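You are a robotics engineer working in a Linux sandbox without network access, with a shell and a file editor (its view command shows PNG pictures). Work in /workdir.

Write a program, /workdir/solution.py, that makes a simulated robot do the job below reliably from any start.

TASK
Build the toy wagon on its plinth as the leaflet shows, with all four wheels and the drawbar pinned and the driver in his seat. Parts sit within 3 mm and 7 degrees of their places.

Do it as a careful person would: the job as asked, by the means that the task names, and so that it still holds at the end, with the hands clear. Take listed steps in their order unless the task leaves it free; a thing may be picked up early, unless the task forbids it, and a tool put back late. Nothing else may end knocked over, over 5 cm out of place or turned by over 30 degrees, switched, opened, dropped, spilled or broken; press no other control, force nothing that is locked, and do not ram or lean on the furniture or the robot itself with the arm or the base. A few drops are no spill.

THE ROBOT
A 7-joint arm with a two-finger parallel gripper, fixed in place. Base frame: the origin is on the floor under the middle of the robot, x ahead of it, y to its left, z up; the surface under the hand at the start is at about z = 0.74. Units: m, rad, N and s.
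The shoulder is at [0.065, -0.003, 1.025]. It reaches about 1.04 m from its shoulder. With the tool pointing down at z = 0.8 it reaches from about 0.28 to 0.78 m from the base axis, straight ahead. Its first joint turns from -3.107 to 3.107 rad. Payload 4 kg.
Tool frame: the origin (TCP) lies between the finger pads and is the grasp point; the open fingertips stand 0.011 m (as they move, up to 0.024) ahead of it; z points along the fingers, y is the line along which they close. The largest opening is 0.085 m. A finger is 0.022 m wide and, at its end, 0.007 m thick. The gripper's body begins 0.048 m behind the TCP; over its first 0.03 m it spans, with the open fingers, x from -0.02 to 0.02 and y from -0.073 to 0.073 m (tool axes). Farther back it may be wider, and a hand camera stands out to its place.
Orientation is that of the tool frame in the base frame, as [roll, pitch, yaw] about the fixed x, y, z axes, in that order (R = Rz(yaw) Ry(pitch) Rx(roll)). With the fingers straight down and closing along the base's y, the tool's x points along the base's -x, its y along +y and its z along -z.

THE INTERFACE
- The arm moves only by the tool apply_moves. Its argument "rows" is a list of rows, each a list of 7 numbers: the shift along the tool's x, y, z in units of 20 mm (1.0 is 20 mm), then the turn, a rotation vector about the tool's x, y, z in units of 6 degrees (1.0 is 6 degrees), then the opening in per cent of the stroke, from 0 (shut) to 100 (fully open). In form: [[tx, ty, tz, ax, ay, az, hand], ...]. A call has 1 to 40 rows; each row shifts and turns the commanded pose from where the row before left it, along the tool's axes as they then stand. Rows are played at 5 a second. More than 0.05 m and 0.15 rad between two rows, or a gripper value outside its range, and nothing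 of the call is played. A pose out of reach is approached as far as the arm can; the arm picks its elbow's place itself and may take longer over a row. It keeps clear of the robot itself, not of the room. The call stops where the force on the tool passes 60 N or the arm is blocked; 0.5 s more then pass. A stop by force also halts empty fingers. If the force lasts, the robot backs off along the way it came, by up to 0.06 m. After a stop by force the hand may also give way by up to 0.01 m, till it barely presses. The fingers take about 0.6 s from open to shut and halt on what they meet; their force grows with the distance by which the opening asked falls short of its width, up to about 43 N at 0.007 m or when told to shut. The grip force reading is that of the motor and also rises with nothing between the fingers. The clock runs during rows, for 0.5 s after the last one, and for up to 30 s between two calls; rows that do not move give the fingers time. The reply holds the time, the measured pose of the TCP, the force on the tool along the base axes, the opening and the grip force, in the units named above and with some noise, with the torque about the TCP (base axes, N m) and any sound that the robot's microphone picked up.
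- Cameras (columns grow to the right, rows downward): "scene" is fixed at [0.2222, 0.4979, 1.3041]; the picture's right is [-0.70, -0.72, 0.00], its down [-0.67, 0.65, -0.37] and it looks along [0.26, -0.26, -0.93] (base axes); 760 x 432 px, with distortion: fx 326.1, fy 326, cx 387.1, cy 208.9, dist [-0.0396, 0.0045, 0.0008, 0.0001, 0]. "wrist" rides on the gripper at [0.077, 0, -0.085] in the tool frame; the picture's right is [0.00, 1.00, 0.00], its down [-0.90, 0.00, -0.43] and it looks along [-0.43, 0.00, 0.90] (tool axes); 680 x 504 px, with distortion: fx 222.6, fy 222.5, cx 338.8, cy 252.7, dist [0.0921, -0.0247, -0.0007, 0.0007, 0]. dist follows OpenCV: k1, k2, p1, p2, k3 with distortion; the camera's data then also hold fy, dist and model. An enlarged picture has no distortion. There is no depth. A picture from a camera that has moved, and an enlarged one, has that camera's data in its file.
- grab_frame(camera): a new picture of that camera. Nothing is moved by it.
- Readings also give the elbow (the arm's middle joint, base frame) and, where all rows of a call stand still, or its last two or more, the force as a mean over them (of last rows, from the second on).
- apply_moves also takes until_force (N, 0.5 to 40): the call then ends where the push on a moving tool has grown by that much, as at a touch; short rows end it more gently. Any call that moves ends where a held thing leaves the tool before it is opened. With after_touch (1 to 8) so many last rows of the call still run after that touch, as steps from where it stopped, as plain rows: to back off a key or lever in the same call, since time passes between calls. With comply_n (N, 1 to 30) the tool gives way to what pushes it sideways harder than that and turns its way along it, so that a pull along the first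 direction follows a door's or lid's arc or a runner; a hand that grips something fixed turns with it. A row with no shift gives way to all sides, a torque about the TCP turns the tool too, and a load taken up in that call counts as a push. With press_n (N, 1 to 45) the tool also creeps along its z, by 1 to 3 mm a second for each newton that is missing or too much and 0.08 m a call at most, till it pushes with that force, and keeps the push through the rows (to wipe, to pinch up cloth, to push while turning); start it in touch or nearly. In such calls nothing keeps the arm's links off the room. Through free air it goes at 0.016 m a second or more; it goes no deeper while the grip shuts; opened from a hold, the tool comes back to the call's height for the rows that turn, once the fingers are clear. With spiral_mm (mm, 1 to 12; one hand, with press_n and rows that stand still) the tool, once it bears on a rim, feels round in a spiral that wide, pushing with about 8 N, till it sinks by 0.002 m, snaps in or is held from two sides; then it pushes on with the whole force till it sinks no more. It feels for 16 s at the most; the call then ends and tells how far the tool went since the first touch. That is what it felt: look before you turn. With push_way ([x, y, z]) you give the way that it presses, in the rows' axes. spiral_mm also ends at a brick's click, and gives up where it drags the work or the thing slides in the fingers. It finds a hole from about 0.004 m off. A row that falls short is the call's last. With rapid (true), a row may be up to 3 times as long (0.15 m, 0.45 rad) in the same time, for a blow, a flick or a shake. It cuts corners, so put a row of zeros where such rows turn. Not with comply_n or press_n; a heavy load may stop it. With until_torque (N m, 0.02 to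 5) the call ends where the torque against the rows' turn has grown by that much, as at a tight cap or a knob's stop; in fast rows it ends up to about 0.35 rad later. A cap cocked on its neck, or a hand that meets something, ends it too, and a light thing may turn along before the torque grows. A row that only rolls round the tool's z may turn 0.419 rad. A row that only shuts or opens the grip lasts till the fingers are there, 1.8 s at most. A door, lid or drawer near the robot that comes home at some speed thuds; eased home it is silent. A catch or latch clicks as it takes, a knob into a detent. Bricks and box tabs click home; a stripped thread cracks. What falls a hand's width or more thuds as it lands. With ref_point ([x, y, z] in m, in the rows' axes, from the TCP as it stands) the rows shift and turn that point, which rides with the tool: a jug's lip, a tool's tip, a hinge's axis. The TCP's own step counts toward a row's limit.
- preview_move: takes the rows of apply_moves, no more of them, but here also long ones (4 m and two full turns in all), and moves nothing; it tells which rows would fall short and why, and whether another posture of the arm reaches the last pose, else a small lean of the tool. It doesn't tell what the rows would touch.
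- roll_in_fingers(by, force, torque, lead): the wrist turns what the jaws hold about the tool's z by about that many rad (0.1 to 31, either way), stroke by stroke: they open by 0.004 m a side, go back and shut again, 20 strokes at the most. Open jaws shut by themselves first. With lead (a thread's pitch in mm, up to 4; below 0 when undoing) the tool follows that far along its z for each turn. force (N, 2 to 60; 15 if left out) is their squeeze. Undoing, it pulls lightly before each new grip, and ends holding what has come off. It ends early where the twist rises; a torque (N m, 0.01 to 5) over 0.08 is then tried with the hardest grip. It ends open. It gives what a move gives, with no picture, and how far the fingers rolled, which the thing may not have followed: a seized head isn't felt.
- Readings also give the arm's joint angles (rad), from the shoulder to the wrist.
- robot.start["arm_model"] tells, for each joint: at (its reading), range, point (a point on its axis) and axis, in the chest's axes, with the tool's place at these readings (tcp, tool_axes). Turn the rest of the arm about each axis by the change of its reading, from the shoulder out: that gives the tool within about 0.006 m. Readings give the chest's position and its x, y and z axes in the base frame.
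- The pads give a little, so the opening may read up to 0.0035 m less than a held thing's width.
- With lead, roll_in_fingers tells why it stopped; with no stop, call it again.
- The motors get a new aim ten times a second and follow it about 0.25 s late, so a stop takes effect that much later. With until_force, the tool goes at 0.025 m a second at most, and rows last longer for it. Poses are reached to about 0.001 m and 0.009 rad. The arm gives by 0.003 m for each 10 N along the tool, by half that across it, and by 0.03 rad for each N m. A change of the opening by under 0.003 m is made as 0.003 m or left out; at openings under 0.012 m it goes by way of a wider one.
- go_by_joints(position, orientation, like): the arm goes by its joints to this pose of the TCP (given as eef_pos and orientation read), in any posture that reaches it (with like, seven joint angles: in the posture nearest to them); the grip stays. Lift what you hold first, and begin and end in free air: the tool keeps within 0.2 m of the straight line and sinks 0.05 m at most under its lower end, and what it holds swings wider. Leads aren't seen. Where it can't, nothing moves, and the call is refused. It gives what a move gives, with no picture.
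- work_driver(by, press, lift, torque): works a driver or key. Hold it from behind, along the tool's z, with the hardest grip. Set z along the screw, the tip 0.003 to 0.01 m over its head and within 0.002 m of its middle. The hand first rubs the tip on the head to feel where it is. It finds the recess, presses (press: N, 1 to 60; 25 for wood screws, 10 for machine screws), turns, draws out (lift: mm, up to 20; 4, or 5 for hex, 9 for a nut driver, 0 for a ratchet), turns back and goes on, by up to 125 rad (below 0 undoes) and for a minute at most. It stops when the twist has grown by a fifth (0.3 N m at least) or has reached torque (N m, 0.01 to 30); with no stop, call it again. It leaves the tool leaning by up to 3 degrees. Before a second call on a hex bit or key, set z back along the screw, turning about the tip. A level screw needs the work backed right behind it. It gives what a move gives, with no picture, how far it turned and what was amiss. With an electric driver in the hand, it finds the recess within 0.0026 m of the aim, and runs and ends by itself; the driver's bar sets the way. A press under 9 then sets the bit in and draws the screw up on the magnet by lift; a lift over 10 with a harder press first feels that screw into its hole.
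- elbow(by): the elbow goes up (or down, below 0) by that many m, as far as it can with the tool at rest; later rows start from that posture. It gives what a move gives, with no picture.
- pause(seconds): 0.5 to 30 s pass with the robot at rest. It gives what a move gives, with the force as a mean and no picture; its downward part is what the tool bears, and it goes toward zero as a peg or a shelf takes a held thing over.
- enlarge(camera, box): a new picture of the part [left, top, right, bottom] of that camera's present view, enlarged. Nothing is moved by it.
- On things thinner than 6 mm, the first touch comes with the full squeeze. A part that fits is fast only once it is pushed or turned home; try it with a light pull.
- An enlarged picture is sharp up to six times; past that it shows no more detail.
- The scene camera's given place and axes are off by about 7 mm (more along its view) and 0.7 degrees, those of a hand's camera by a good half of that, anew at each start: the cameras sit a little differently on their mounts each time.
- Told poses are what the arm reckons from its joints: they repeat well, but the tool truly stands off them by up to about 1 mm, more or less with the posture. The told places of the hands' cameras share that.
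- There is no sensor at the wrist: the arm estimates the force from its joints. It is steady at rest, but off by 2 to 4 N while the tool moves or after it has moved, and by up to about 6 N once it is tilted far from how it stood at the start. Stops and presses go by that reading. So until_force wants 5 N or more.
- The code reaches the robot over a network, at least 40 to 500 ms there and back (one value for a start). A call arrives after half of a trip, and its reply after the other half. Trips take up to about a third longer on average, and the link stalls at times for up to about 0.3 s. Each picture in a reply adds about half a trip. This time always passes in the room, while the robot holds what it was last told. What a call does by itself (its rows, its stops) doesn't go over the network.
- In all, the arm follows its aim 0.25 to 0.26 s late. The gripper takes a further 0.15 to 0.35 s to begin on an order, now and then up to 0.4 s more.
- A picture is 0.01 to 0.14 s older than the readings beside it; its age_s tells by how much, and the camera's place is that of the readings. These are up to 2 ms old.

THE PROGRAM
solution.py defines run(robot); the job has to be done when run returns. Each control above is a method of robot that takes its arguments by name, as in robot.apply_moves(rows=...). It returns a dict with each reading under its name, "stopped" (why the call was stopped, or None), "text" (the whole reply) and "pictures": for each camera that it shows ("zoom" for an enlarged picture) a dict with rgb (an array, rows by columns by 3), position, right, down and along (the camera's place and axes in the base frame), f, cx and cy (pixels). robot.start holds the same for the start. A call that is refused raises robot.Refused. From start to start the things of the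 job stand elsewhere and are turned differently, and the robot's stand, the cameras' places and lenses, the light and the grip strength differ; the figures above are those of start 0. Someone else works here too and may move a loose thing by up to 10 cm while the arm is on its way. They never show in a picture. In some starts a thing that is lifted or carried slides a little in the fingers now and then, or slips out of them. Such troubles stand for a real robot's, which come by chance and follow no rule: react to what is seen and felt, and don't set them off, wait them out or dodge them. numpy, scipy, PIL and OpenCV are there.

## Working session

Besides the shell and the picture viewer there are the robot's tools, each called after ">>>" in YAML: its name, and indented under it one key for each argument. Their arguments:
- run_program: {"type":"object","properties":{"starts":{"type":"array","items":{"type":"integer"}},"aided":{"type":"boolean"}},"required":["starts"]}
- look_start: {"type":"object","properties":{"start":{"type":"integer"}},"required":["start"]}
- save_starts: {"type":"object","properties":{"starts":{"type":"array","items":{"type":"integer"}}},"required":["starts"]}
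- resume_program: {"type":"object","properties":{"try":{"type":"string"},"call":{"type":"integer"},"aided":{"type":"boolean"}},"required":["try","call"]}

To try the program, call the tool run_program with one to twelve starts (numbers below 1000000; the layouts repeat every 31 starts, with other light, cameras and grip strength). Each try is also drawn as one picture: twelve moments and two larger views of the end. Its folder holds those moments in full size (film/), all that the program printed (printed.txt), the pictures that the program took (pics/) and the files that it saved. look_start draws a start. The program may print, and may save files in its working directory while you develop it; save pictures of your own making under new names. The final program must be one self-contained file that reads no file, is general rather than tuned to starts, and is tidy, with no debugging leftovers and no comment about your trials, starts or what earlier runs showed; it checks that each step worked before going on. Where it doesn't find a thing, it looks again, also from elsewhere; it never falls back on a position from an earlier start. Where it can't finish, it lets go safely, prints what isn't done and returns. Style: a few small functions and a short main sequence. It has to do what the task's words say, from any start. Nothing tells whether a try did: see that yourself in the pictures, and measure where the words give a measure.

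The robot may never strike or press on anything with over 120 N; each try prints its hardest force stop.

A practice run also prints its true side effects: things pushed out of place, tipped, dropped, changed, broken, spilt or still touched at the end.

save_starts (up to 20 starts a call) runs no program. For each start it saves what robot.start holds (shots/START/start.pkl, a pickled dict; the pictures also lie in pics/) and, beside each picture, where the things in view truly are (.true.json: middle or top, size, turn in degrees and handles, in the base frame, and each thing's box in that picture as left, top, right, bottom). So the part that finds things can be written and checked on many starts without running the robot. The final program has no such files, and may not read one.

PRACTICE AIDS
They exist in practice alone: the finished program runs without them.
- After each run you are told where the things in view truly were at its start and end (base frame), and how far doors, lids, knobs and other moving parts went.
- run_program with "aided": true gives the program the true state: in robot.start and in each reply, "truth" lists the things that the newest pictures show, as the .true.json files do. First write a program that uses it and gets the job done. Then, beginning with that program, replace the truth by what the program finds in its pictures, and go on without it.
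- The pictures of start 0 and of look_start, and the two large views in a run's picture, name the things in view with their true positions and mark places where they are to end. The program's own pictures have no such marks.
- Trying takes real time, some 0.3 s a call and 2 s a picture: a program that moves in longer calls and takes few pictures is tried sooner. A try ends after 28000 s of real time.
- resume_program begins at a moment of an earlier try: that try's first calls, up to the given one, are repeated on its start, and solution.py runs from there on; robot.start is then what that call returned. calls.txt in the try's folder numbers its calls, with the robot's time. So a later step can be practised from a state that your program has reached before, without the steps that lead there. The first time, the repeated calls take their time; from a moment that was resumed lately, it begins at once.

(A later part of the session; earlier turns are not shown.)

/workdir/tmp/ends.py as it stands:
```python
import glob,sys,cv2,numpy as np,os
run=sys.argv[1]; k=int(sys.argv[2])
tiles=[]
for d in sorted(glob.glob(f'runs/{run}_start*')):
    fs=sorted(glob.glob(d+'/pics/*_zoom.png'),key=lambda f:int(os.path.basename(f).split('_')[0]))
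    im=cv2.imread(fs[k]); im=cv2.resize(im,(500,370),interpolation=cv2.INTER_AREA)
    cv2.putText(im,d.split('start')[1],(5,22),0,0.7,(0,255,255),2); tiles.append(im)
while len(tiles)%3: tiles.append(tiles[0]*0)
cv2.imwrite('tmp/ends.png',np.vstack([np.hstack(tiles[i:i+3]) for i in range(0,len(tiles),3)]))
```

>>> run_program:
  starts: [18600,18603,18606,18610,18613,18615,18617,18619,18623,18625,18627,18630]
  aided: false

```text
start 18600: the program ran to its end; ended at 1799 s after 682 calls; force stops 0; side effects: none; picture: runs/068_start18600/film.png
truly, at the start (base frame, m): wooden linchpin middle [0.345, 0.687, 0.759], turned 57.0 degrees; wooden linchpin middle [0.373, 0.537, 0.759], turned -121.0 degrees; wooden linchpin middle [0.527, 0.524, 0.759], turned -134.0 degrees; wooden linchpin middle [0.719, 0.109, 0.759], turned 172.0 degrees; wooden linchpin middle [0.707, 0.172, 0.759], turned -102.0 degrees; wagon wheel middle [0.394, 0.476, 0.783], turned 41.0 degrees; wagon wheel middle [0.462, 0.535, 0.783], turned 41.0 degrees; wagon wheel middle [0.65, 0.181, 0.783], turned 41.0 degrees; wagon wheel middle [0.718, 0.24, 0.783], turned 41.0 degrees; turned stake middle [0.304, 0.597, 0.789], turned -49.0 degrees; turned stake middle [0.338, 0.626, 0.789], turned -49.0 degrees; turned stake middle [0.334, 0.563, 0.789], turned -49.0 degrees; turned stake middle [0.368, 0.592, 0.789], turned -49.0 degrees; side rail middle [0.541, 0.191, 0.757], turned 102.0 degrees; side rail middle [0.468, 0.131, 0.757], turned -135.0 degrees; drawbar middle [0.186, 0.497, 0.757], turned -90.0 degrees
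truly, at the end (base frame, m): wooden linchpin middle [0.495, 0.305, 0.812], turned -45.0 degrees; wooden linchpin middle [0.565, 0.264, 0.79], turned 75.0 degrees; wooden linchpin middle [0.463, 0.381, 0.79], turned -120.0 degrees; wooden linchpin middle [0.658, 0.345, 0.79], turned 49.0 degrees; wooden linchpin middle [0.557, 0.462, 0.79], turned 76.0 degrees; wagon wheel middle [0.475, 0.367, 0.787], turned 41.0 degrees; wagon wheel middle [0.568, 0.449, 0.787], turned -139.0 degrees; wagon wheel middle [0.554, 0.277, 0.787], turned 41.0 degrees; wagon wheel middle [0.647, 0.358, 0.787], turned 41.0 degrees; turned stake middle [0.537, 0.379, 0.837], turned -94.0 degrees; turned stake middle [0.573, 0.336, 0.837], turned 116.0 degrees; turned stake middle [0.641, 0.395, 0.837], turned -4.0 degrees; turned stake middle [0.604, 0.438, 0.837], turned 161.0 degrees; side rail middle [0.607, 0.365, 0.864], turned -49.0 degrees; side rail middle [0.571, 0.408, 0.864], turned -49.0 degrees; drawbar middle [0.465, 0.279, 0.792], turned -49.0 degrees
The wagon is built.

start 18603: the program ran to its end; ended at 1806 s after 682 calls; force stops 0; side effects: none; picture: runs/068_start18603/film.png
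truly, at the start (base frame, m): wooden linchpin middle [0.271, 0.577, 0.759], turned -2.0 degrees; wooden linchpin middle [0.484, 0.265, 0.759], turned -104.0 degrees; wooden linchpin middle [0.469, 0.17, 0.759], turned -111.0 degrees; wagon wheel middle [0.449, 0.448, 0.783], turned 38.0 degrees; wagon wheel middle [0.519, 0.504, 0.783], turned 38.0 degrees; wagon wheel middle [0.69, 0.142, 0.783], turned 38.0 degrees; wagon wheel middle [0.761, 0.198, 0.783], turned 38.0 degrees; turned stake middle [0.365, 0.573, 0.789], turned -52.0 degrees; turned stake middle [0.4, 0.601, 0.789], turned -52.0 degrees; turned stake middle [0.392, 0.538, 0.789], turned -52.0 degrees; turned stake middle [0.428, 0.565, 0.789], turned -52.0 degrees; side rail middle [0.625, -0.024, 0.757], turned 45.0 degrees; side rail middle [0.833, 0.06, 0.757], turned 109.0 degrees; drawbar middle [0.579, 0.436, 0.757], turned -32.0 degrees; wagon seat middle [0.785, -0.025, 0.773], turned 130.0 degrees; toy driver middle [0.623, 0.124, 0.778], turned -110.0 degrees
truly, at the end (base frame, m): wooden linchpin middle [0.706, 0.305, 0.79], turned -138.0 degrees; wooden linchpin middle [0.541, 0.273, 0.812], turned 63.0 degrees; wooden linchpin middle [0.61, 0.427, 0.79], turned -108.0 degrees; wooden linchpin middle [0.513, 0.35, 0.79], turned -150.0 degrees; wooden linchpin middle [0.609, 0.228, 0.79], turned -108.0 degrees; wagon wheel middle [0.524, 0.336, 0.787], turned 38.0 degrees; wagon wheel middle [0.621, 0.413, 0.787], turned 38.0 degrees; wagon wheel middle [0.696, 0.319, 0.787], turned 38.0 degrees; wagon wheel middle [0.599, 0.241, 0.787], turned -142.0 degrees; turned stake middle [0.586, 0.345, 0.837], turned -96.0 degrees; turned stake middle [0.621, 0.301, 0.837], turned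 68.0 degrees; turned stake middle [0.691, 0.357, 0.837], turned 8.0 degrees; turned stake middle [0.657, 0.4, 0.837], turned -97.0 degrees; side rail middle [0.621, 0.372, 0.864], turned 128.0 degrees; side rail middle [0.656, 0.328, 0.864], turned 128.0 degrees; drawbar middle [0.51, 0.249, 0.792], turned -52.0 degrees
Setback: things have moved at the linchpin
Setback: things have moved at the linchpin
The wagon is built.

start 18606: the program ran to its end; ended at 1498 s after 665 calls; force stops 0; side effects: none; picture: runs/068_start18606/film.png
truly, at the start (base frame, m): wooden linchpin middle [0.377, 0.465, 0.759], turned 30.0 degrees; wooden linchpin middle [0.338, 0.262, 0.759], turned -50.0 degrees; wooden linchpin middle [0.244, 0.314, 0.759], turned 156.0 degrees; wooden linchpin middle [0.503, 0.027, 0.759], turned 89.0 degrees; wooden linchpin middle [0.49, 0.06, 0.759], turned -115.0 degrees; wagon wheel middle [0.275, 0.442, 0.783], turned 43.0 degrees; wagon wheel middle [0.341, 0.503, 0.783], turned 43.0 degrees; wagon wheel middle [0.542, 0.157, 0.783], turned 43.0 degrees; wagon wheel middle [0.607, 0.218, 0.783], turned 43.0 degrees; turned stake middle [0.181, 0.559, 0.789], turned -47.0 degrees; turned stake middle [0.213, 0.589, 0.789], turned -47.0 degrees; turned stake middle [0.211, 0.526, 0.789], turned -47.0 degrees; turned stake middle [0.244, 0.557, 0.789], turned -47.0 degrees; side rail middle [0.685, 0.197, 0.757], turned 146.0 degrees; side rail middle [0.497, 0.2, 0.757], turned 126.0 degrees; drawbar middle [0.151, 0.616, 0.757], turned -32.0 degrees
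truly, at the end (base frame, m): wooden linchpin middle [0.453, 0.236, 0.79], turned 32.0 degrees; wooden linchpin middle [0.347, 0.349, 0.79], turned 58.0 degrees; wooden linchpin middle [0.437, 0.433, 0.79], turned 122.0 degrees; wooden linchpin middle [0.381, 0.274, 0.812], turned 71.0 degrees; wooden linchpin middle [0.543, 0.32, 0.79], turned -103.0 degrees; wagon wheel middle [0.359, 0.336, 0.787], turned -137.0 degrees; wagon wheel middle [0.449, 0.421, 0.787], turned -137.0 degrees; wagon wheel middle [0.441, 0.248, 0.787], turned 43.0 degrees; wagon wheel middle [0.532, 0.332, 0.787], turned -137.0 degrees; turned stake middle [0.459, 0.308, 0.837], turned -92.0 degrees; turned stake middle [0.42, 0.35, 0.837], turned -77.0 degrees; turned stake middle [0.524, 0.37, 0.837], turned -91.0 degrees; turned stake middle [0.486, 0.411, 0.837], turned -77.0 degrees; side rail middle [0.453, 0.38, 0.864], turned 133.0 degrees; side rail middle [0.491, 0.339, 0.864], turned -46.0 degrees; drawbar middle [0.352, 0.248, 0.792], turned -47.0 degrees
The wagon is built.

start 18610: the program ran to its end; ended at 1506 s after 703 calls; force stops 0; side effects: none; picture: runs/068_start18610/film.png
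truly, at the start (base frame, m): wooden linchpin middle [0.692, 0.177, 0.759], turned 18.0 degrees; wooden linchpin middle [0.577, 0.107, 0.759], turned 128.0 degrees; wagon wheel middle [0.278, 0.52, 0.783], turned 52.0 degrees; wagon wheel middle [0.334, 0.59, 0.783], turned 52.0 degrees; wagon wheel middle [0.585, 0.279, 0.783], turned 52.0 degrees; wagon wheel middle [0.64, 0.349, 0.783], turned 52.0 degrees; turned stake middle [0.167, 0.621, 0.789], turned -38.0 degrees; turned stake middle [0.195, 0.657, 0.789], turned -38.0 degrees; turned stake middle [0.203, 0.593, 0.789], turned -38.0 degrees; turned stake middle [0.231, 0.629, 0.789], turned -38.0 degrees; side rail middle [0.803, 0.201, 0.757], turned -42.0 degrees; side rail middle [0.572, 0.407, 0.757], turned 80.0 degrees; drawbar middle [0.41, 0.295, 0.757], turned 98.0 degrees; wagon seat middle [0.641, 0.055, 0.773], turned 155.0 degrees; toy driver middle [0.738, 0.219, 0.778], turned 90.0 degrees
truly, at the end (base frame, m): wooden linchpin middle [0.409, 0.37, 0.812], turned -33.0 degrees; wooden linchpin middle [0.364, 0.439, 0.79], turned -72.0 degrees; wooden linchpin middle [0.441, 0.536, 0.79], turned -139.0 degrees; wooden linchpin middle [0.562, 0.44, 0.79], turned 109.0 degrees; wooden linchpin middle [0.485, 0.343, 0.79], turned 107.0 degrees; wagon wheel middle [0.377, 0.428, 0.787], turned -129.0 degrees; wagon wheel middle [0.454, 0.525, 0.787], turned -128.0 degrees; wagon wheel middle [0.472, 0.353, 0.787], turned 52.0 degrees; wagon wheel middle [0.549, 0.45, 0.787], turned -128.0 degrees; turned stake middle [0.436, 0.45, 0.837], turned -83.0 degrees; turned stake middle [0.48, 0.415, 0.837], turned -71.0 degrees; turned stake middle [0.536, 0.486, 0.837], turned 130.0 degrees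; turned stake middle [0.492, 0.521, 0.837], turned -82.0 degrees; side rail middle [0.508, 0.451, 0.864], turned -38.0 degrees; side rail middle [0.464, 0.485, 0.864], turned -38.0 degrees; drawbar middle [0.384, 0.339, 0.792], turned -38.0 degrees
The wagon is built.

start 18613: the program ran to its end; ended at 1894 s after 905 calls; force stops 0; side effects: none; picture: runs/068_start18613/film.png
truly, at the start (base frame, m): wooden linchpin middle [0.043, 0.473, 0.759], turned 157.0 degrees; wooden linchpin middle [0.237, 0.239, 0.759], turned -42.0 degrees; wooden linchpin middle [0.168, 0.69, 0.759], turned 44.0 degrees; wooden linchpin middle [0.257, 0.2, 0.759], turned -42.0 degrees; wagon wheel middle [0.261, 0.464, 0.783], turned 41.0 degrees; wagon wheel middle [0.329, 0.524, 0.783], turned 41.0 degrees; wagon wheel middle [0.518, 0.17, 0.783], turned 41.0 degrees; wagon wheel middle [0.586, 0.23, 0.783], turned 41.0 degrees; turned stake middle [0.171, 0.585, 0.789], turned -49.0 degrees; turned stake middle [0.205, 0.614, 0.789], turned -49.0 degrees; turned stake middle [0.201, 0.551, 0.789], turned -49.0 degrees; turned stake middle [0.235, 0.58, 0.789], turned -49.0 degrees; side rail middle [0.585, 0.296, 0.757], turned -49.0 degrees; side rail middle [0.568, -0.031, 0.757], turned 79.0 degrees; drawbar middle [0.308, 0.414, 0.757], turned 130.0 degrees; wagon seat middle [0.442, 0.183, 0.773], turned -12.0 degrees
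truly, at the end (base frame, m): wooden linchpin middle [0.424, 0.451, 0.79], turned -104.0 degrees; wooden linchpin middle [0.362, 0.294, 0.812], turned 175.0 degrees; wooden linchpin middle [0.526, 0.334, 0.79], turned 96.0 degrees; wooden linchpin middle [0.432, 0.252, 0.79], turned -16.0 degrees; wooden linchpin middle [0.331, 0.369, 0.79], turned 55.0 degrees; wagon wheel middle [0.342, 0.356, 0.787], turned 41.0 degrees; wagon wheel middle [0.436, 0.438, 0.787], turned 40.0 degrees; wagon wheel middle [0.421, 0.265, 0.787], turned -139.0 degrees; wagon wheel middle [0.515, 0.346, 0.787], turned 41.0 degrees; turned stake middle [0.44, 0.325, 0.837], turned -82.0 degrees; turned stake middle [0.404, 0.367, 0.837], turned -76.0 degrees; turned stake middle [0.508, 0.384, 0.837], turned -82.0 degrees; turned stake middle [0.472, 0.426, 0.837], turned -82.0 degrees; side rail middle [0.438, 0.397, 0.864], turned -49.0 degrees; side rail middle [0.474, 0.354, 0.864], turned 131.0 degrees; drawbar middle [0.332, 0.268, 0.792], turned -48.0 degrees
Setback: the linchpin has slipped out of the fingers
Setback: the linchpin has slipped out of the fingers
Setback: the linchpin has slipped out of the fingers
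Setback: the linchpin has slipped out of the fingers
Setback: things have moved at the linchpin
The wagon is built.

start 18615: the program ran to its end; ended at 1620 s after 676 calls; force stops 0; side effects: none; picture: runs/068_start18615/film.png
truly, at the start (base frame, m): wooden linchpin middle [0.653, -0.16, 0.759], turned -28.0 degrees; wooden linchpin middle [0.77, -0.254, 0.759], turned 138.0 degrees; wooden linchpin middle [0.286, -0.339, 0.763], turned -155.0 degrees; wooden linchpin middle [0.155, -0.502, 0.759], turned -13.0 degrees; wooden linchpin middle [0.116, -0.758, 0.759], turned 11.0 degrees; wagon wheel middle [0.556, -0.339, 0.783], turned -48.0 degrees; wagon wheel middle [0.617, -0.406, 0.783], turned -48.0 degrees; wagon wheel middle [0.267, -0.601, 0.783], turned -48.0 degrees; wagon wheel middle [0.327, -0.668, 0.783], turned -48.0 degrees; turned stake middle [0.675, -0.247, 0.789], turned -138.0 degrees; turned stake middle [0.705, -0.28, 0.789], turned -138.0 degrees; turned stake middle [0.642, -0.277, 0.789], turned -138.0 degrees; turned stake middle [0.672, -0.31, 0.789], turned -138.0 degrees; side rail middle [0.28, -0.675, 0.757], turned 47.0 degrees; side rail middle [0.226, -0.793, 0.757], turned -135.0 degrees; drawbar middle [0.536, -0.428, 0.757], turned 77.0 degrees
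truly, at the end (base frame, m): wooden linchpin middle [0.387, -0.443, 0.812], turned -111.0 degrees; wooden linchpin middle [0.462, -0.41, 0.79], turned -171.0 degrees; wooden linchpin middle [0.545, -0.502, 0.79], turned 75.0 degrees; wooden linchpin middle [0.43, -0.606, 0.79], turned 143.0 degrees; wooden linchpin middle [0.347, -0.514, 0.79], turned -149.0 degrees; wagon wheel middle [0.449, -0.421, 0.787], turned -48.0 degrees; wagon wheel middle [0.532, -0.513, 0.787], turned -48.0 degrees; wagon wheel middle [0.36, -0.502, 0.787], turned -48.0 degrees; wagon wheel middle [0.443, -0.594, 0.787], turned -48.0 degrees; turned stake middle [0.462, -0.483, 0.837], turned 165.0 degrees; turned stake middle [0.42, -0.52, 0.837], turned -33.0 degrees; turned stake middle [0.48, -0.587, 0.837], turned -48.0 degrees; turned stake middle [0.522, -0.55, 0.837], turned -150.0 degrees; side rail middle [0.45, -0.554, 0.864], turned 42.0 degrees; side rail middle [0.492, -0.517, 0.864], turned -138.0 degrees; drawbar middle [0.361, -0.413, 0.792], turned -138.0 degrees
The wagon is built.

start 18617: the program ran to its end; ended at 1724 s after 670 calls; force stops 0; side effects: none; picture: runs/068_start18617/film.png
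truly, at the start (base frame, m): wooden linchpin middle [0.214, 0.546, 0.759], turned 146.0 degrees; wooden linchpin middle [0.256, 0.765, 0.759], turned -97.0 degrees; wooden linchpin middle [0.185, 0.765, 0.759], turned 30.0 degrees; wooden linchpin middle [0.677, 0.104, 0.759], turned 44.0 degrees; wooden linchpin middle [0.334, 0.267, 0.759], turned 74.0 degrees; wagon wheel middle [0.282, 0.535, 0.783], turned 43.0 degrees; wagon wheel middle [0.347, 0.596, 0.783], turned 43.0 degrees; wagon wheel middle [0.549, 0.251, 0.783], turned 43.0 degrees; wagon wheel middle [0.615, 0.313, 0.783], turned 43.0 degrees; turned stake middle [0.187, 0.651, 0.789], turned -47.0 degrees; turned stake middle [0.22, 0.682, 0.789], turned -47.0 degrees; turned stake middle [0.218, 0.619, 0.789], turned -47.0 degrees; turned stake middle [0.251, 0.65, 0.789], turned -47.0 degrees; side rail middle [0.584, 0.391, 0.757], turned -74.0 degrees; side rail middle [0.713, 0.245, 0.757], turned 3.0 degrees; drawbar middle [0.078, 0.667, 0.757], turned -47.0 degrees
truly, at the end (base frame, m): wooden linchpin middle [0.356, 0.442, 0.79], turned 102.0 degrees; wooden linchpin middle [0.39, 0.367, 0.812], turned 40.0 degrees; wooden linchpin middle [0.552, 0.414, 0.79], turned -101.0 degrees; wooden linchpin middle [0.462, 0.329, 0.79], turned -102.0 degrees; wooden linchpin middle [0.446, 0.527, 0.79], turned 100.0 degrees; wagon wheel middle [0.367, 0.429, 0.787], turned -137.0 degrees; wagon wheel middle [0.457, 0.514, 0.787], turned -137.0 degrees; wagon wheel middle [0.45, 0.341, 0.787], turned 43.0 degrees; wagon wheel middle [0.541, 0.426, 0.787], turned 43.0 degrees; turned stake middle [0.429, 0.443, 0.837], turned -77.0 degrees; turned stake middle [0.468, 0.402, 0.837], turned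 -17.0 degrees; turned stake middle [0.533, 0.464, 0.837], turned -77.0 degrees; turned stake middle [0.494, 0.505, 0.837], turned -62.0 degrees; side rail middle [0.462, 0.473, 0.864], turned -47.0 degrees; side rail middle [0.5, 0.432, 0.864], turned -47.0 degrees; drawbar middle [0.361, 0.341, 0.792], turned -47.0 degrees
The wagon is built.

start 18619: the program ran to its end; ended at 1815 s after 714 calls; force stops 0; side effects: none; picture: runs/068_start18619/film.png
truly, at the start (base frame, m): wooden linchpin middle [0.245, 0.348, 0.759], turned 50.0 degrees; wooden linchpin middle [0.287, 0.156, 0.757], turned -112.0 degrees; wooden linchpin middle [0.087, 0.425, 0.759], turned 117.0 degrees; wooden linchpin middle [0.443, 0.052, 0.759], turned -164.0 degrees; wagon wheel middle [0.287, 0.402, 0.783], turned 45.0 degrees; wagon wheel middle [0.35, 0.466, 0.783], turned 45.0 degrees; wagon wheel middle [0.563, 0.126, 0.783], turned 45.0 degrees; wagon wheel middle [0.626, 0.19, 0.783], turned 45.0 degrees; turned stake middle [0.188, 0.516, 0.789], turned -45.0 degrees; turned stake middle [0.22, 0.548, 0.789], turned -45.0 degrees; turned stake middle [0.22, 0.484, 0.789], turned -45.0 degrees; turned stake middle [0.252, 0.516, 0.789], turned -45.0 degrees; side rail middle [0.655, 0.036, 0.757], turned 85.0 degrees; side rail middle [0.64, 0.144, 0.757], turned -44.0 degrees; drawbar middle [0.161, 0.601, 0.757], turned 127.0 degrees; wagon seat middle [0.573, 0.225, 0.773], turned -149.0 degrees
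truly, at the end (base frame, m): wooden linchpin middle [0.45, 0.399, 0.79], turned -100.0 degrees; wooden linchpin middle [0.559, 0.29, 0.79], turned -122.0 degrees; wooden linchpin middle [0.362, 0.312, 0.79], turned -101.0 degrees; wooden linchpin middle [0.399, 0.238, 0.812], turned -86.0 degrees; wooden linchpin middle [0.472, 0.202, 0.79], turned -124.0 degrees; wagon wheel middle [0.374, 0.299, 0.787], turned -135.0 degrees; wagon wheel middle [0.462, 0.387, 0.787], turned -135.0 degrees; wagon wheel middle [0.459, 0.214, 0.787], turned -135.0 degrees; wagon wheel middle [0.548, 0.301, 0.787], turned 45.0 degrees; turned stake middle [0.475, 0.275, 0.837], turned -90.0 degrees; turned stake middle [0.436, 0.315, 0.837], turned -90.0 degrees; turned stake middle [0.538, 0.339, 0.837], turned -75.0 degrees; turned stake middle [0.499, 0.379, 0.837], turned -91.0 degrees; side rail middle [0.467, 0.346, 0.864], turned 135.0 degrees; side rail middle [0.506, 0.307, 0.864], turned -45.0 degrees; drawbar middle [0.371, 0.211, 0.792], turned -45.0 degrees
Setback: the fingers meet something on their way to the linchpin
The wagon is built.

start 18623: the program ran to its end; ended at 1553 s after 676 calls; force stops 0; side effects: none; picture: runs/068_start18623/film.png
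truly, at the start (base frame, m): wooden linchpin middle [0.001, 0.419, 0.759], turned -142.0 degrees; wooden linchpin middle [0.139, 0.415, 0.759], turned -10.0 degrees; wooden linchpin middle [-0.006, 0.644, 0.757], turned -139.0 degrees; wooden linchpin middle [0.564, 0.086, 0.759], turned -88.0 degrees; wooden linchpin middle [0.461, 0.067, 0.759], turned -97.0 degrees; wagon wheel middle [0.174, 0.509, 0.783], turned 50.0 degrees; wagon wheel middle [0.231, 0.578, 0.783], turned 50.0 degrees; wagon wheel middle [0.474, 0.26, 0.783], turned 50.0 degrees; wagon wheel middle [0.532, 0.33, 0.783], turned 50.0 degrees; turned stake middle [0.065, 0.613, 0.789], turned -40.0 degrees; turned stake middle [0.094, 0.648, 0.789], turned -40.0 degrees; turned stake middle [0.1, 0.584, 0.789], turned -40.0 degrees; turned stake middle [0.129, 0.619, 0.789], turned -40.0 degrees; side rail middle [0.651, 0.151, 0.757], turned -16.0 degrees; side rail middle [0.632, 0.341, 0.757], turned -26.0 degrees; drawbar middle [0.187, 0.366, 0.757], turned -24.0 degrees
truly, at the end (base frame, m): wooden linchpin middle [0.336, 0.522, 0.79], turned -73.0 degrees; wooden linchpin middle [0.377, 0.328, 0.79], turned 85.0 degrees; wooden linchpin middle [0.301, 0.357, 0.812], turned 116.0 degrees; wooden linchpin middle [0.456, 0.423, 0.79], turned -121.0 degrees; wooden linchpin middle [0.257, 0.426, 0.79], turned -93.0 degrees; wagon wheel middle [0.271, 0.415, 0.787], turned -130.0 degrees; wagon wheel middle [0.35, 0.511, 0.787], turned 50.0 degrees; wagon wheel middle [0.364, 0.338, 0.787], turned -130.0 degrees; wagon wheel middle [0.443, 0.434, 0.787], turned -130.0 degrees; turned stake middle [0.373, 0.401, 0.837], turned -70.0 degrees; turned stake middle [0.33, 0.437, 0.837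], turned -70.0 degrees; turned stake middle [0.43, 0.47, 0.837], turned -70.0 degrees; turned stake middle [0.387, 0.506, 0.837], turned -70.0 degrees; side rail middle [0.402, 0.435, 0.864], turned -40.0 degrees; side rail middle [0.358, 0.471, 0.864], turned -40.0 degrees; drawbar middle [0.276, 0.327, 0.792], turned -39.0 degrees
The wagon is built.

start 18625: the program ran to its end; ended at 1830 s after 749 calls; force stops 0; side effects: none; picture: runs/068_start18625/film.png
truly, at the start (base frame, m): wooden linchpin middle [0.266, 0.299, 0.759], turned 120.0 degrees; wooden linchpin middle [0.259, 0.649, 0.759], turned 39.0 degrees; wooden linchpin middle [0.112, 0.461, 0.759], turned 25.0 degrees; wooden linchpin middle [0.602, 0.225, 0.759], turned -40.0 degrees; wooden linchpin middle [0.696, -0.018, 0.759], turned -62.0 degrees; wagon wheel middle [0.319, 0.449, 0.783], turned 41.0 degrees; wagon wheel middle [0.387, 0.508, 0.783], turned 41.0 degrees; wagon wheel middle [0.574, 0.154, 0.783], turned 41.0 degrees; wagon wheel middle [0.642, 0.213, 0.783], turned 41.0 degrees; turned stake middle [0.23, 0.57, 0.789], turned -49.0 degrees; turned stake middle [0.264, 0.599, 0.789], turned -49.0 degrees; turned stake middle [0.259, 0.536, 0.789], turned -49.0 degrees; turned stake middle [0.293, 0.565, 0.789], turned -49.0 degrees; side rail middle [0.418, 0.176, 0.757], turned -53.0 degrees; side rail middle [0.609, -0.028, 0.757], turned -64.0 degrees; drawbar middle [0.348, 0.372, 0.757], turned -16.0 degrees
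truly, at the end (base frame, m): wooden linchpin middle [0.483, 0.434, 0.79], turned -101.0 degrees; wooden linchpin middle [0.489, 0.236, 0.79], turned 105.0 degrees; wooden linchpin middle [0.388, 0.354, 0.79], turned -76.0 degrees; wooden linchpin middle [0.419, 0.278, 0.812], turned 21.0 degrees; wooden linchpin middle [0.583, 0.317, 0.79], turned -144.0 degrees; wagon wheel middle [0.399, 0.341, 0.787], turned -140.0 degrees; wagon wheel middle [0.494, 0.422, 0.787], turned -140.0 degrees; wagon wheel middle [0.478, 0.249, 0.787], turned 41.0 degrees; wagon wheel middle [0.573, 0.329, 0.787], turned -140.0 degrees; turned stake middle [0.498, 0.309, 0.837], turned -83.0 degrees; turned stake middle [0.462, 0.351, 0.837], turned -83.0 degrees; turned stake middle [0.566, 0.367, 0.837], turned -11.0 degrees; turned stake middle [0.53, 0.41, 0.837], turned -84.0 degrees; side rail middle [0.495, 0.38, 0.864], turned -49.0 degrees; side rail middle [0.532, 0.338, 0.864], turned -49.0 degrees; drawbar middle [0.39, 0.252, 0.792], turned -49.0 degrees
Setback: the stake has left its place
The wagon is built.

start 18627: the program ran to its end; ended at 1518 s after 709 calls; force stops 0; side effects: none; picture: runs/068_start18627/film.png
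truly, at the start (base frame, m): wooden linchpin middle [0.303, 0.616, 0.759], turned 141.0 degrees; wooden linchpin middle [0.427, 0.209, 0.759], turned -94.0 degrees; wooden linchpin middle [0.213, 0.448, 0.759], turned 87.0 degrees; wooden linchpin middle [0.706, 0.071, 0.759], turned 38.0 degrees; wagon wheel middle [0.426, 0.448, 0.783], turned 43.0 degrees; wagon wheel middle [0.492, 0.508, 0.783], turned 43.0 degrees; wagon wheel middle [0.689, 0.16, 0.783], turned 43.0 degrees; wagon wheel middle [0.755, 0.221, 0.783], turned 43.0 degrees; turned stake middle [0.332, 0.566, 0.789], turned -47.0 degrees; turned stake middle [0.366, 0.596, 0.789], turned -47.0 degrees; turned stake middle [0.363, 0.532, 0.789], turned -47.0 degrees; turned stake middle [0.396, 0.563, 0.789], turned -47.0 degrees; side rail middle [0.716, 0.31, 0.757], turned 179.0 degrees; side rail middle [0.806, 0.043, 0.757], turned -167.0 degrees; drawbar middle [0.447, 0.328, 0.757], turned -179.0 degrees; wagon seat middle [0.665, -0.009, 0.773], turned 43.0 degrees
truly, at the end (base frame, m): wooden linchpin middle [0.602, 0.24, 0.79], turned 145.0 degrees; wooden linchpin middle [0.497, 0.354, 0.79], turned -127.0 degrees; wooden linchpin middle [0.589, 0.438, 0.79], turned 116.0 degrees; wooden linchpin middle [0.693, 0.324, 0.79], turned 88.0 degrees; wooden linchpin middle [0.531, 0.279, 0.812], turned -155.0 degrees; wagon wheel middle [0.509, 0.342, 0.787], turned 43.0 degrees; wagon wheel middle [0.6, 0.426, 0.787], turned 43.0 degrees; wagon wheel middle [0.591, 0.252, 0.787], turned 43.0 degrees; wagon wheel middle [0.682, 0.336, 0.787], turned 43.0 degrees; turned stake middle [0.571, 0.354, 0.837], turned -94.0 degrees; turned stake middle [0.609, 0.313, 0.837], turned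 -81.0 degrees; turned stake middle [0.675, 0.373, 0.837], turned 31.0 degrees; turned stake middle [0.637, 0.415, 0.837], turned 43.0 degrees; side rail middle [0.604, 0.385, 0.864], turned 133.0 degrees; side rail middle [0.642, 0.343, 0.864], turned -47.0 degrees; drawbar middle [0.502, 0.252, 0.792], turned -47.0 degrees
The wagon is built.

start 18630: the program ran to its end; ended at 1492 s after 692 calls; force stops 0; side effects: none; picture: runs/068_start18630/film.png
truly, at the start (base frame, m): wooden linchpin middle [0.233, 0.707, 0.759], turned -166.0 degrees; wooden linchpin middle [0.432, 0.525, 0.759], turned -68.0 degrees; wooden linchpin middle [0.125, 0.641, 0.754], turned -110.0 degrees; wooden linchpin middle [0.362, 0.32, 0.759], turned -171.0 degrees; wooden linchpin middle [0.434, 0.27, 0.759], turned -22.0 degrees; wagon wheel middle [0.356, 0.529, 0.783], turned 48.0 degrees; wagon wheel middle [0.416, 0.596, 0.783], turned 48.0 degrees; wagon wheel middle [0.647, 0.27, 0.783], turned 48.0 degrees; wagon wheel middle [0.707, 0.337, 0.783], turned 48.0 degrees; turned stake middle [0.251, 0.637, 0.789], turned -42.0 degrees; turned stake middle [0.281, 0.67, 0.789], turned -42.0 degrees; turned stake middle [0.285, 0.607, 0.789], turned -42.0 degrees; turned stake middle [0.315, 0.64, 0.789], turned -42.0 degrees; side rail middle [0.66, 0.428, 0.757], turned -96.0 degrees; side rail middle [0.665, 0.232, 0.757], turned 140.0 degrees; drawbar middle [0.284, 0.399, 0.757], turned -119.0 degrees
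truly, at the end (base frame, m): wooden linchpin middle [0.478, 0.372, 0.812], turned 49.0 degrees; wooden linchpin middle [0.635, 0.432, 0.79], turned -98.0 degrees; wooden linchpin middle [0.553, 0.34, 0.79], turned 85.0 degrees; wooden linchpin middle [0.52, 0.535, 0.79], turned -96.0 degrees; wooden linchpin middle [0.437, 0.443, 0.79], turned -119.0 degrees; wagon wheel middle [0.449, 0.432, 0.787], turned -131.0 degrees; wagon wheel middle [0.532, 0.524, 0.787], turned 48.0 degrees; wagon wheel middle [0.623, 0.443, 0.787], turned 48.0 degrees; wagon wheel middle [0.54, 0.351, 0.787], turned -132.0 degrees; turned stake middle [0.51, 0.45, 0.837], turned -82.0 degrees; turned stake middle [0.552, 0.413, 0.837], turned -37.0 degrees; turned stake middle [0.612, 0.48, 0.837], turned -166.0 degrees; turned stake middle [0.57, 0.517, 0.837], turned -99.0 degrees; side rail middle [0.541, 0.483, 0.864], turned -42.0 degrees; side rail middle [0.582, 0.446, 0.864], turned 138.0 degrees; drawbar middle [0.452, 0.342, 0.792], turned -41.0 degrees
The wagon is built.
```

```bash
cd /workdir && export OMP_NUM_THREADS=1 && python3 tmp/ends.py 068 -1 && python3 tmp/endm.py 068; cat runs/068_*/printed.txt | sort | uniq -c
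```

```text
18600 views 2  | seat: up 0.1 aside 0.1 turn 0.7 (edges 0.85)  | driver: up 0.3 aside 0.5 turn 0.3 (edges 0.86)
18603 views 2  | seat: up 0.1 aside 0.3 turn 0.4 (edges 0.87)  | driver: up 0.3 aside 0.6 turn 0.1 (edges 0.87)
18606 views 2  | seat: up 0.3 aside 0.2 turn 0.6 (edges 0.84)  | driver: up 0.2 aside 0.8 turn 0.6 (edges 0.87)
18610 views 2  | seat: up -0.0 aside 0.5 turn 0.3 (edges 0.87)  | driver: up 0.3 aside 1.1 turn 0.3 (edges 0.87)
18613 views 2  | seat: up 0.1 aside 0.5 turn 0.9 (edges 0.86)  | driver: up 0.1 aside 1.3 turn 0.8 (edges 0.82)
18615 views 2  | seat: up 0.1 aside 0.1 turn 0.5 (edges 0.86)  | driver: up 0.2 aside 0.4 turn 0.3 (edges 0.87)
18617 views 2  | seat: up 0.0 aside 0.5 turn 0.6 (edges 0.87)  | driver: up 0.2 aside 1.2 turn 0.1 (edges 0.90)
18619 views 2  | seat: up -0.0 aside 0.3 turn 0.3 (edges 0.82)  | driver: up 0.3 aside 0.3 turn 0.2 (edges 0.91)
18623 views 2  | seat: up 0.0 aside 0.3 turn 0.2 (edges 0.84)  | driver: up 0.2 aside 0.1 turn 0.1 (edges 0.85)
18625 views 2  | seat: up 0.2 aside 0.6 turn 0.8 (edges 0.83)  | driver: up 0.2 aside 0.8 turn 0.4 (edges 0.86)
18627 views 2  | seat: up 0.4 aside 0.7 turn 1.5 (edges 0.80)  | driver: up 0.1 aside 0.6 turn 0.5 (edges 0.83)
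18630 views 2  | seat: up 0.2 aside 0.5 turn 0.7 (edges 0.82)  | driver: up 0.3 aside 1.1 turn 0.3 (edges 0.80)
      1 Setback: the fingers meet something on their way to the linchpin
      4 Setback: the linchpin has slipped out of the fingers
      1 Setback: the stake has left its place
      3 Setback: things have moved at the linchpin
     12 The wagon is built.
```

View /workdir/tmp/ends.png

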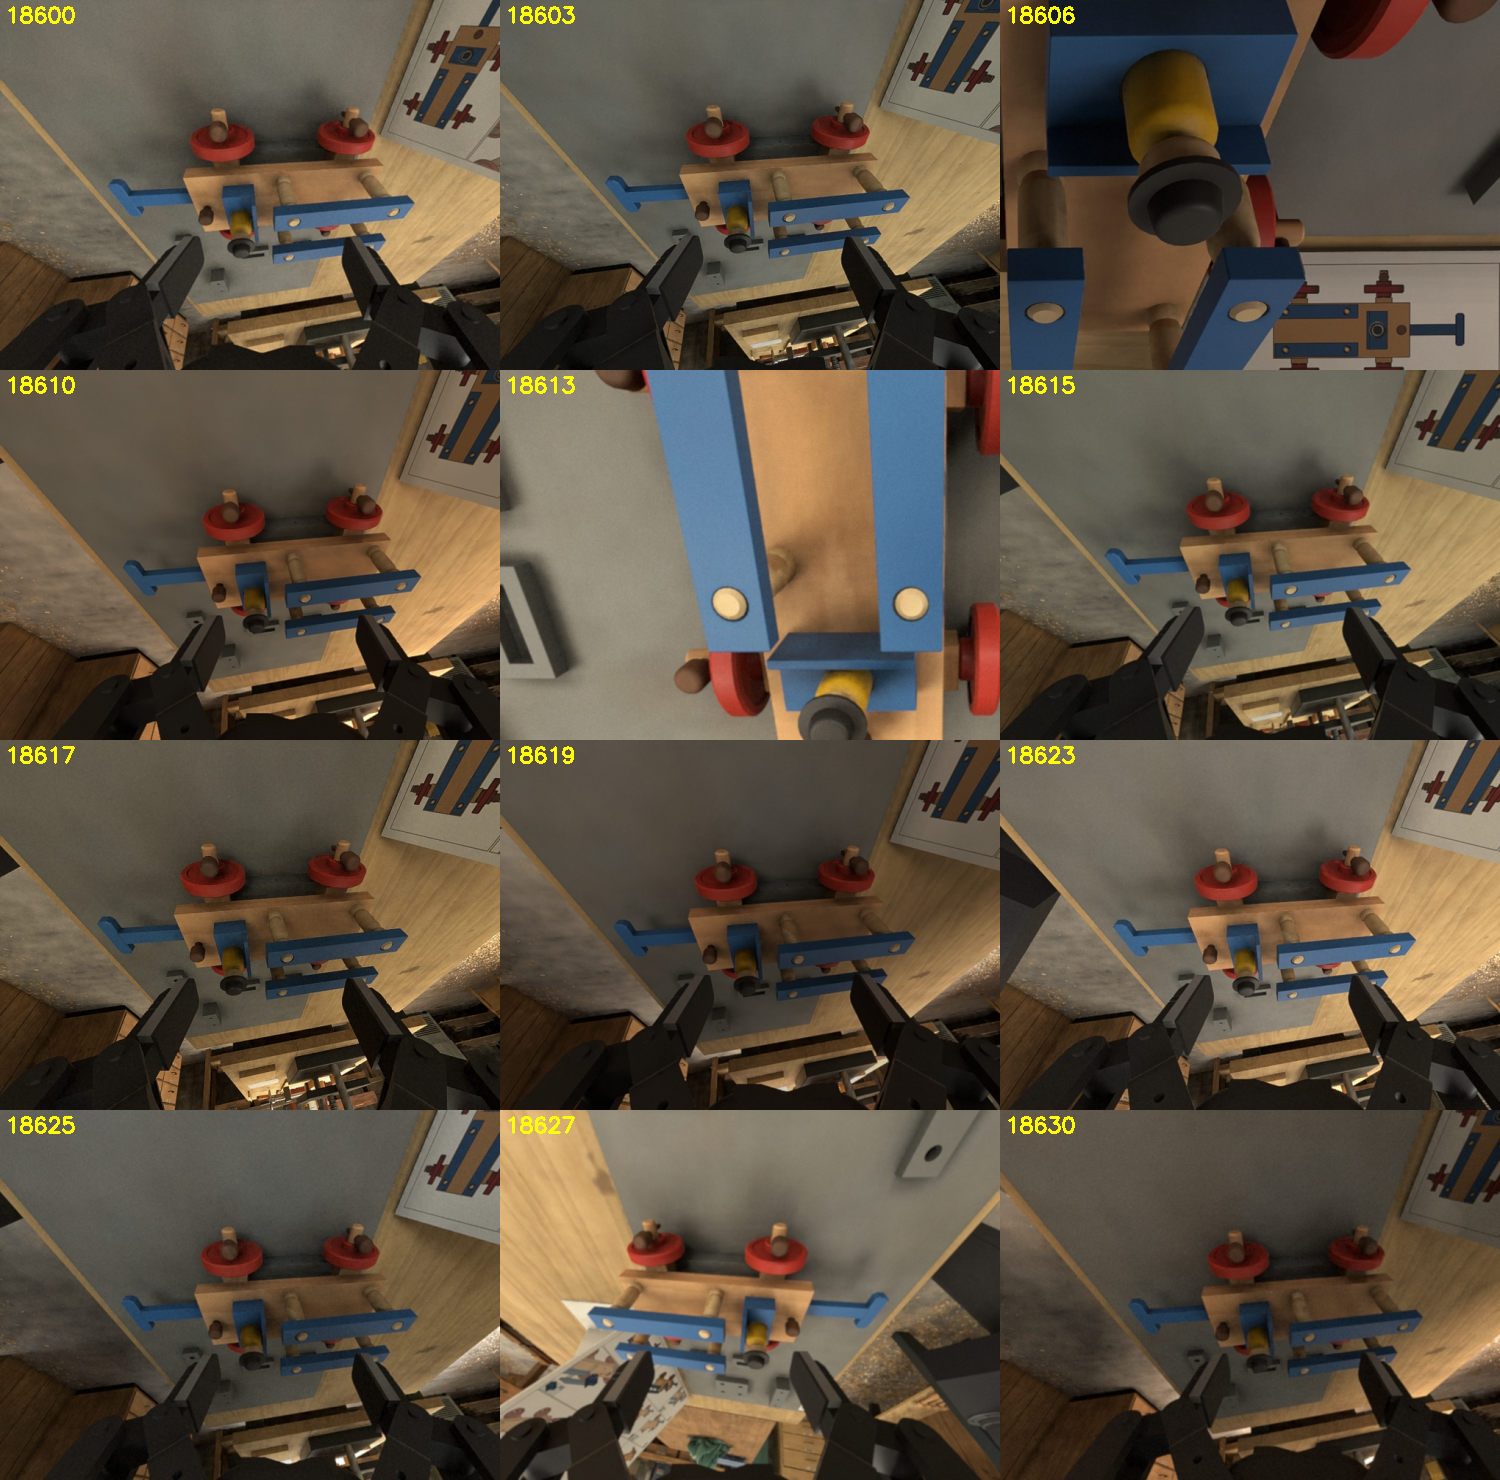

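```bash
cd /workdir && cat tmp/plain.py; cat tmp/pshow.py; ls runs/068_start18625/pics | wc -l; ls runs/068_start18625/pics | tail -150 | grep png | tr '\n' ' '; sed -n 500,505p runs/068_start18625/calls.txt
```

```text
"""views of a run made without dev_log"""
import sys,os; sys.path.insert(0,'/workdir/tmp')
from dbg import *
class Plain:
    def __init__(s,run):
        s.dir='/workdir/runs/'+run
        fs=sorted(glob.glob(s.dir+'/pics/*_zoom.png'),key=lambda f:int(os.path.basename(f).split('_')[0]))
        calls=[l.split() for l in open(s.dir+'/calls.txt')]
        ns=[(int(c[0]),float(c[1])) for c in calls if c[3]=='enlarge']
        assert len(ns)==len(fs),(len(ns),len(fs))
        s.F={n:f for (n,t),f in zip(ns,fs)}; s.T=dict(ns)
        s.start=pickle.load(open('/workdir/shots/0/start.pkl','rb')); s.arm=arm=Arm(s)
        cache=s.dir.replace('/runs/','/tmp/cal_')+'.pkl'
        if not os.path.exists(cache):
            N=list(s.F); k=next(i for i,n in enumerate(N) if json.load(open(s.F[n][:-3]+'json'))['position'][2]<0.975)
            views=[arm.view_of(loadpic(s.F[n])) for n in N[k-1:k+3]]
            deck=spot_deck(views[0],815.); deck0=deck.copy(); deck0[2,3]=815.; white=balance_colours(deck,views); ch=Thing(CHASSIS,deck0)
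            err,sc=fit_mount(ch,views); print('cal',sc,white)
            pickle.dump((white,err,frame(ch.pose[:3,3],Z*heading(ch.pose[:3,0]))),open(cache,'wb'))
        arm.white,arm.mount_error,o=pickle.load(open(cache,'rb')); arm.rebase(o)
    def view(s,n,opening=85):
        s.arm.opening=opening; return s.arm.view_of(loadpic(s.F[n]))
    def tool(s,n):
        c=json.load(open(s.F[n][:-3]+'json'))
        for k in('position','right','down','along'): c[k]=np.array(c[k])
        return inv(s.arm.origin)@camera_pose(c)@inv(s.arm.mount),c['f']
if __name__=='__main__':
    P=Plain(sys.argv[1]); a,b=int(sys.argv[2]),int(sys.argv[3]); zmax=float(sys.argv[4]) if len(sys.argv)>4 else 999
    print('; '.join('%d %s'%(n,P.tool(n)[0][:3,3].round().astype(int).tolist()) for n in P.F if a<=n<=b and P.tool(n)[0][2,3]<zmax))
import sys; sys.path.insert(0,'/workdir/tmp')
from plain import *
P=Plain(sys.argv[1]); T=[]
for n in map(int,sys.argv[2:]):
    v=P.view(n); im=np.clip(v.rgb[...,::-1]*1.5,0,255).astype(np.uint8); im=cv2.resize(im,(500,370),interpolation=cv2.INTER_AREA)
    cv2.putText(im,str(n),(5,22),0,0.7,(0,255,255),2); T.append(im)
while len(T)%3: T.append(T[0]*0)
cv2.imwrite('/workdir/tmp/a.png',np.vstack([np.hstack(T[i:i+3]) for i in range(0,len(T),3)]))
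392
515_zoom.png 517_zoom.png 527_zoom.png 534_zoom.png 536_zoom.png 544_zoom.png 548_zoom.png 551_zoom.png 553_zoom.png 555_zoom.png 557_zoom.png 559_zoom.png 561_zoom.png 563_zoom.png 566_zoom.png 568_zoom.png 572_zoom.png 574_zoom.png 582_zoom.png 589_zoom.png 591_zoom.png 600_zoom.png 607_zoom.png 609_zoom.png 617_zoom.png 624_zoom.png 626_zoom.png 634_zoom.png 636_zoom.png 644_zoom.png 646_zoom.png 648_zoom.png 651_zoom.png 653_zoom.png 655_zoom.png 663_zoom.png 670_zoom.png 672_zoom.png 675_zoom.png 677_zoom.png 679_zoom.png 681_zoom.png 684_zoom.png 686_zoom.png 688_zoom.png 690_zoom.png 692_zoom.png 695_zoom.png 699_zoom.png 701_zoom.png 703_zoom.png 705_zoom.png 718_zoom.png 720_zoom.png 722_zoom.png 730_zoom.png 738_zoom.png 740_zoom.png 742_zoom.png 745_zoom.png 748_zoom.png 750_zoom.png 758_zoom.png 765_zoom.png 767_zoom.png 776_zoom.png 777_zoom.png 784_zoom.png 786_zoom.png 788_zoom.png 790_zoom.png 798_zoom.png 805_zoom.png 807_zoom.png 809_zoom.png 500 1231.6 s apply_moves
501 1231.9 s enlarge
502 1239.6 s apply_moves
503 1239.9 s enlarge
504 1247.6 s apply_moves
505 1248.0 s enlarge
```

```bash
cd /workdir && export OMP_NUM_THREADS=1 && python3 tmp/plain.py 068_start18625 500 700
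```

```text
cal 0.9538279400157853 [1.02 1.03 0.95]
501 [-87, 0, 45]; 503 [-88, 0, 42]; 505 [-87, 1, 39]; 507 [-87, 0, 36]; 509 [-87, 0, 33]; 511 [-88, 0, 31]; 513 [-87, -1, 31]; 517 [-87, 0, 79]; 519 [7, 301, 48]; 527 [82, 29, 65]; 534 [82, 29, 95]; 536 [-39, 301, 50]; 544 [83, -28, 64]; 551 [82, -26, 95]; 553 [5, 346, 48]; 561 [-8, 28, 65]; 568 [-7, 28, 95]; 570 [-38, 346, 48]; 578 [-7, -28, 65]; 580 [-8, -29, 68]; 587 [-9, -30, 97]; 589 [-30, -50, 100]; 591 [-30, 50, 100]; 594 [-210, -39, 47]; 596 [-153, -144, 46]; 598 [-176, -75, 12]; 606 [15, 28, 88]; 613 [16, 28, 126]; 615 [-30, 50, 100]; 617 [-30, -50, 100]; 619 [15, -32, 127]; 621 [119, 27, 126]; 623 [154, -36, 40]; 626 [55, -97, 12]; 628 [-150, -315, 214]; 630 [-151, -105, 215]; 632 [-151, 105, 214]; 634 [-150, 315, 214]; 637 [-30, 49, 100]; 640 [-30, -50, 99]; 642 [57, -91, 13]; 644 [157, -30, 41]; 646 [151, -91, 0]; 659 [-166, 157, 49]; 661 [-226, 53, 50]; 663 [-189, 132, -1]; 671 [77, -47, 53]; 678 [68, -80, 68]; 680 [-30, 50, 99]; 682 [-30, -51, 100]; 685 [-85, -325, 47]; 688 [-204, -324, 46]; 690 [-144, -355, 12]; 698 [37, -29, 87]
```

```bash
cd /workdir && export OMP_NUM_THREADS=1 && python3 tmp/pshow.py 068_start18625 544 551 561 578 580 587 589 591 606 613 615 617; sed -n 590,616p runs/068_start18625/calls.txt
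```

```text
590 1430.2 s apply_moves
591 1430.6 s enlarge
592 1439.8 s elbow
593 1443.9 s apply_moves
594 1444.3 s enlarge
595 1447.0 s apply_moves
596 1447.3 s enlarge
597 1452.0 s apply_moves
598 1452.4 s enlarge
599 1454.2 s apply_moves
600 1457.3 s apply_moves
601 1459.4 s apply_moves
602 1460.9 s apply_moves
603 1462.4 s apply_moves
604 1465.9 s apply_moves
605 1467.5 s apply_moves
606 1467.9 s enlarge
607 1469.6 s apply_moves
608 1470.9 s apply_moves
609 1472.9 s apply_moves
610 1474.4 s apply_moves
611 1476.3 s apply_moves
612 1477.8 s apply_moves
613 1478.2 s enlarge
614 1483.8 s apply_moves
615 1484.1 s enlarge
616 1491.8 s apply_moves
```

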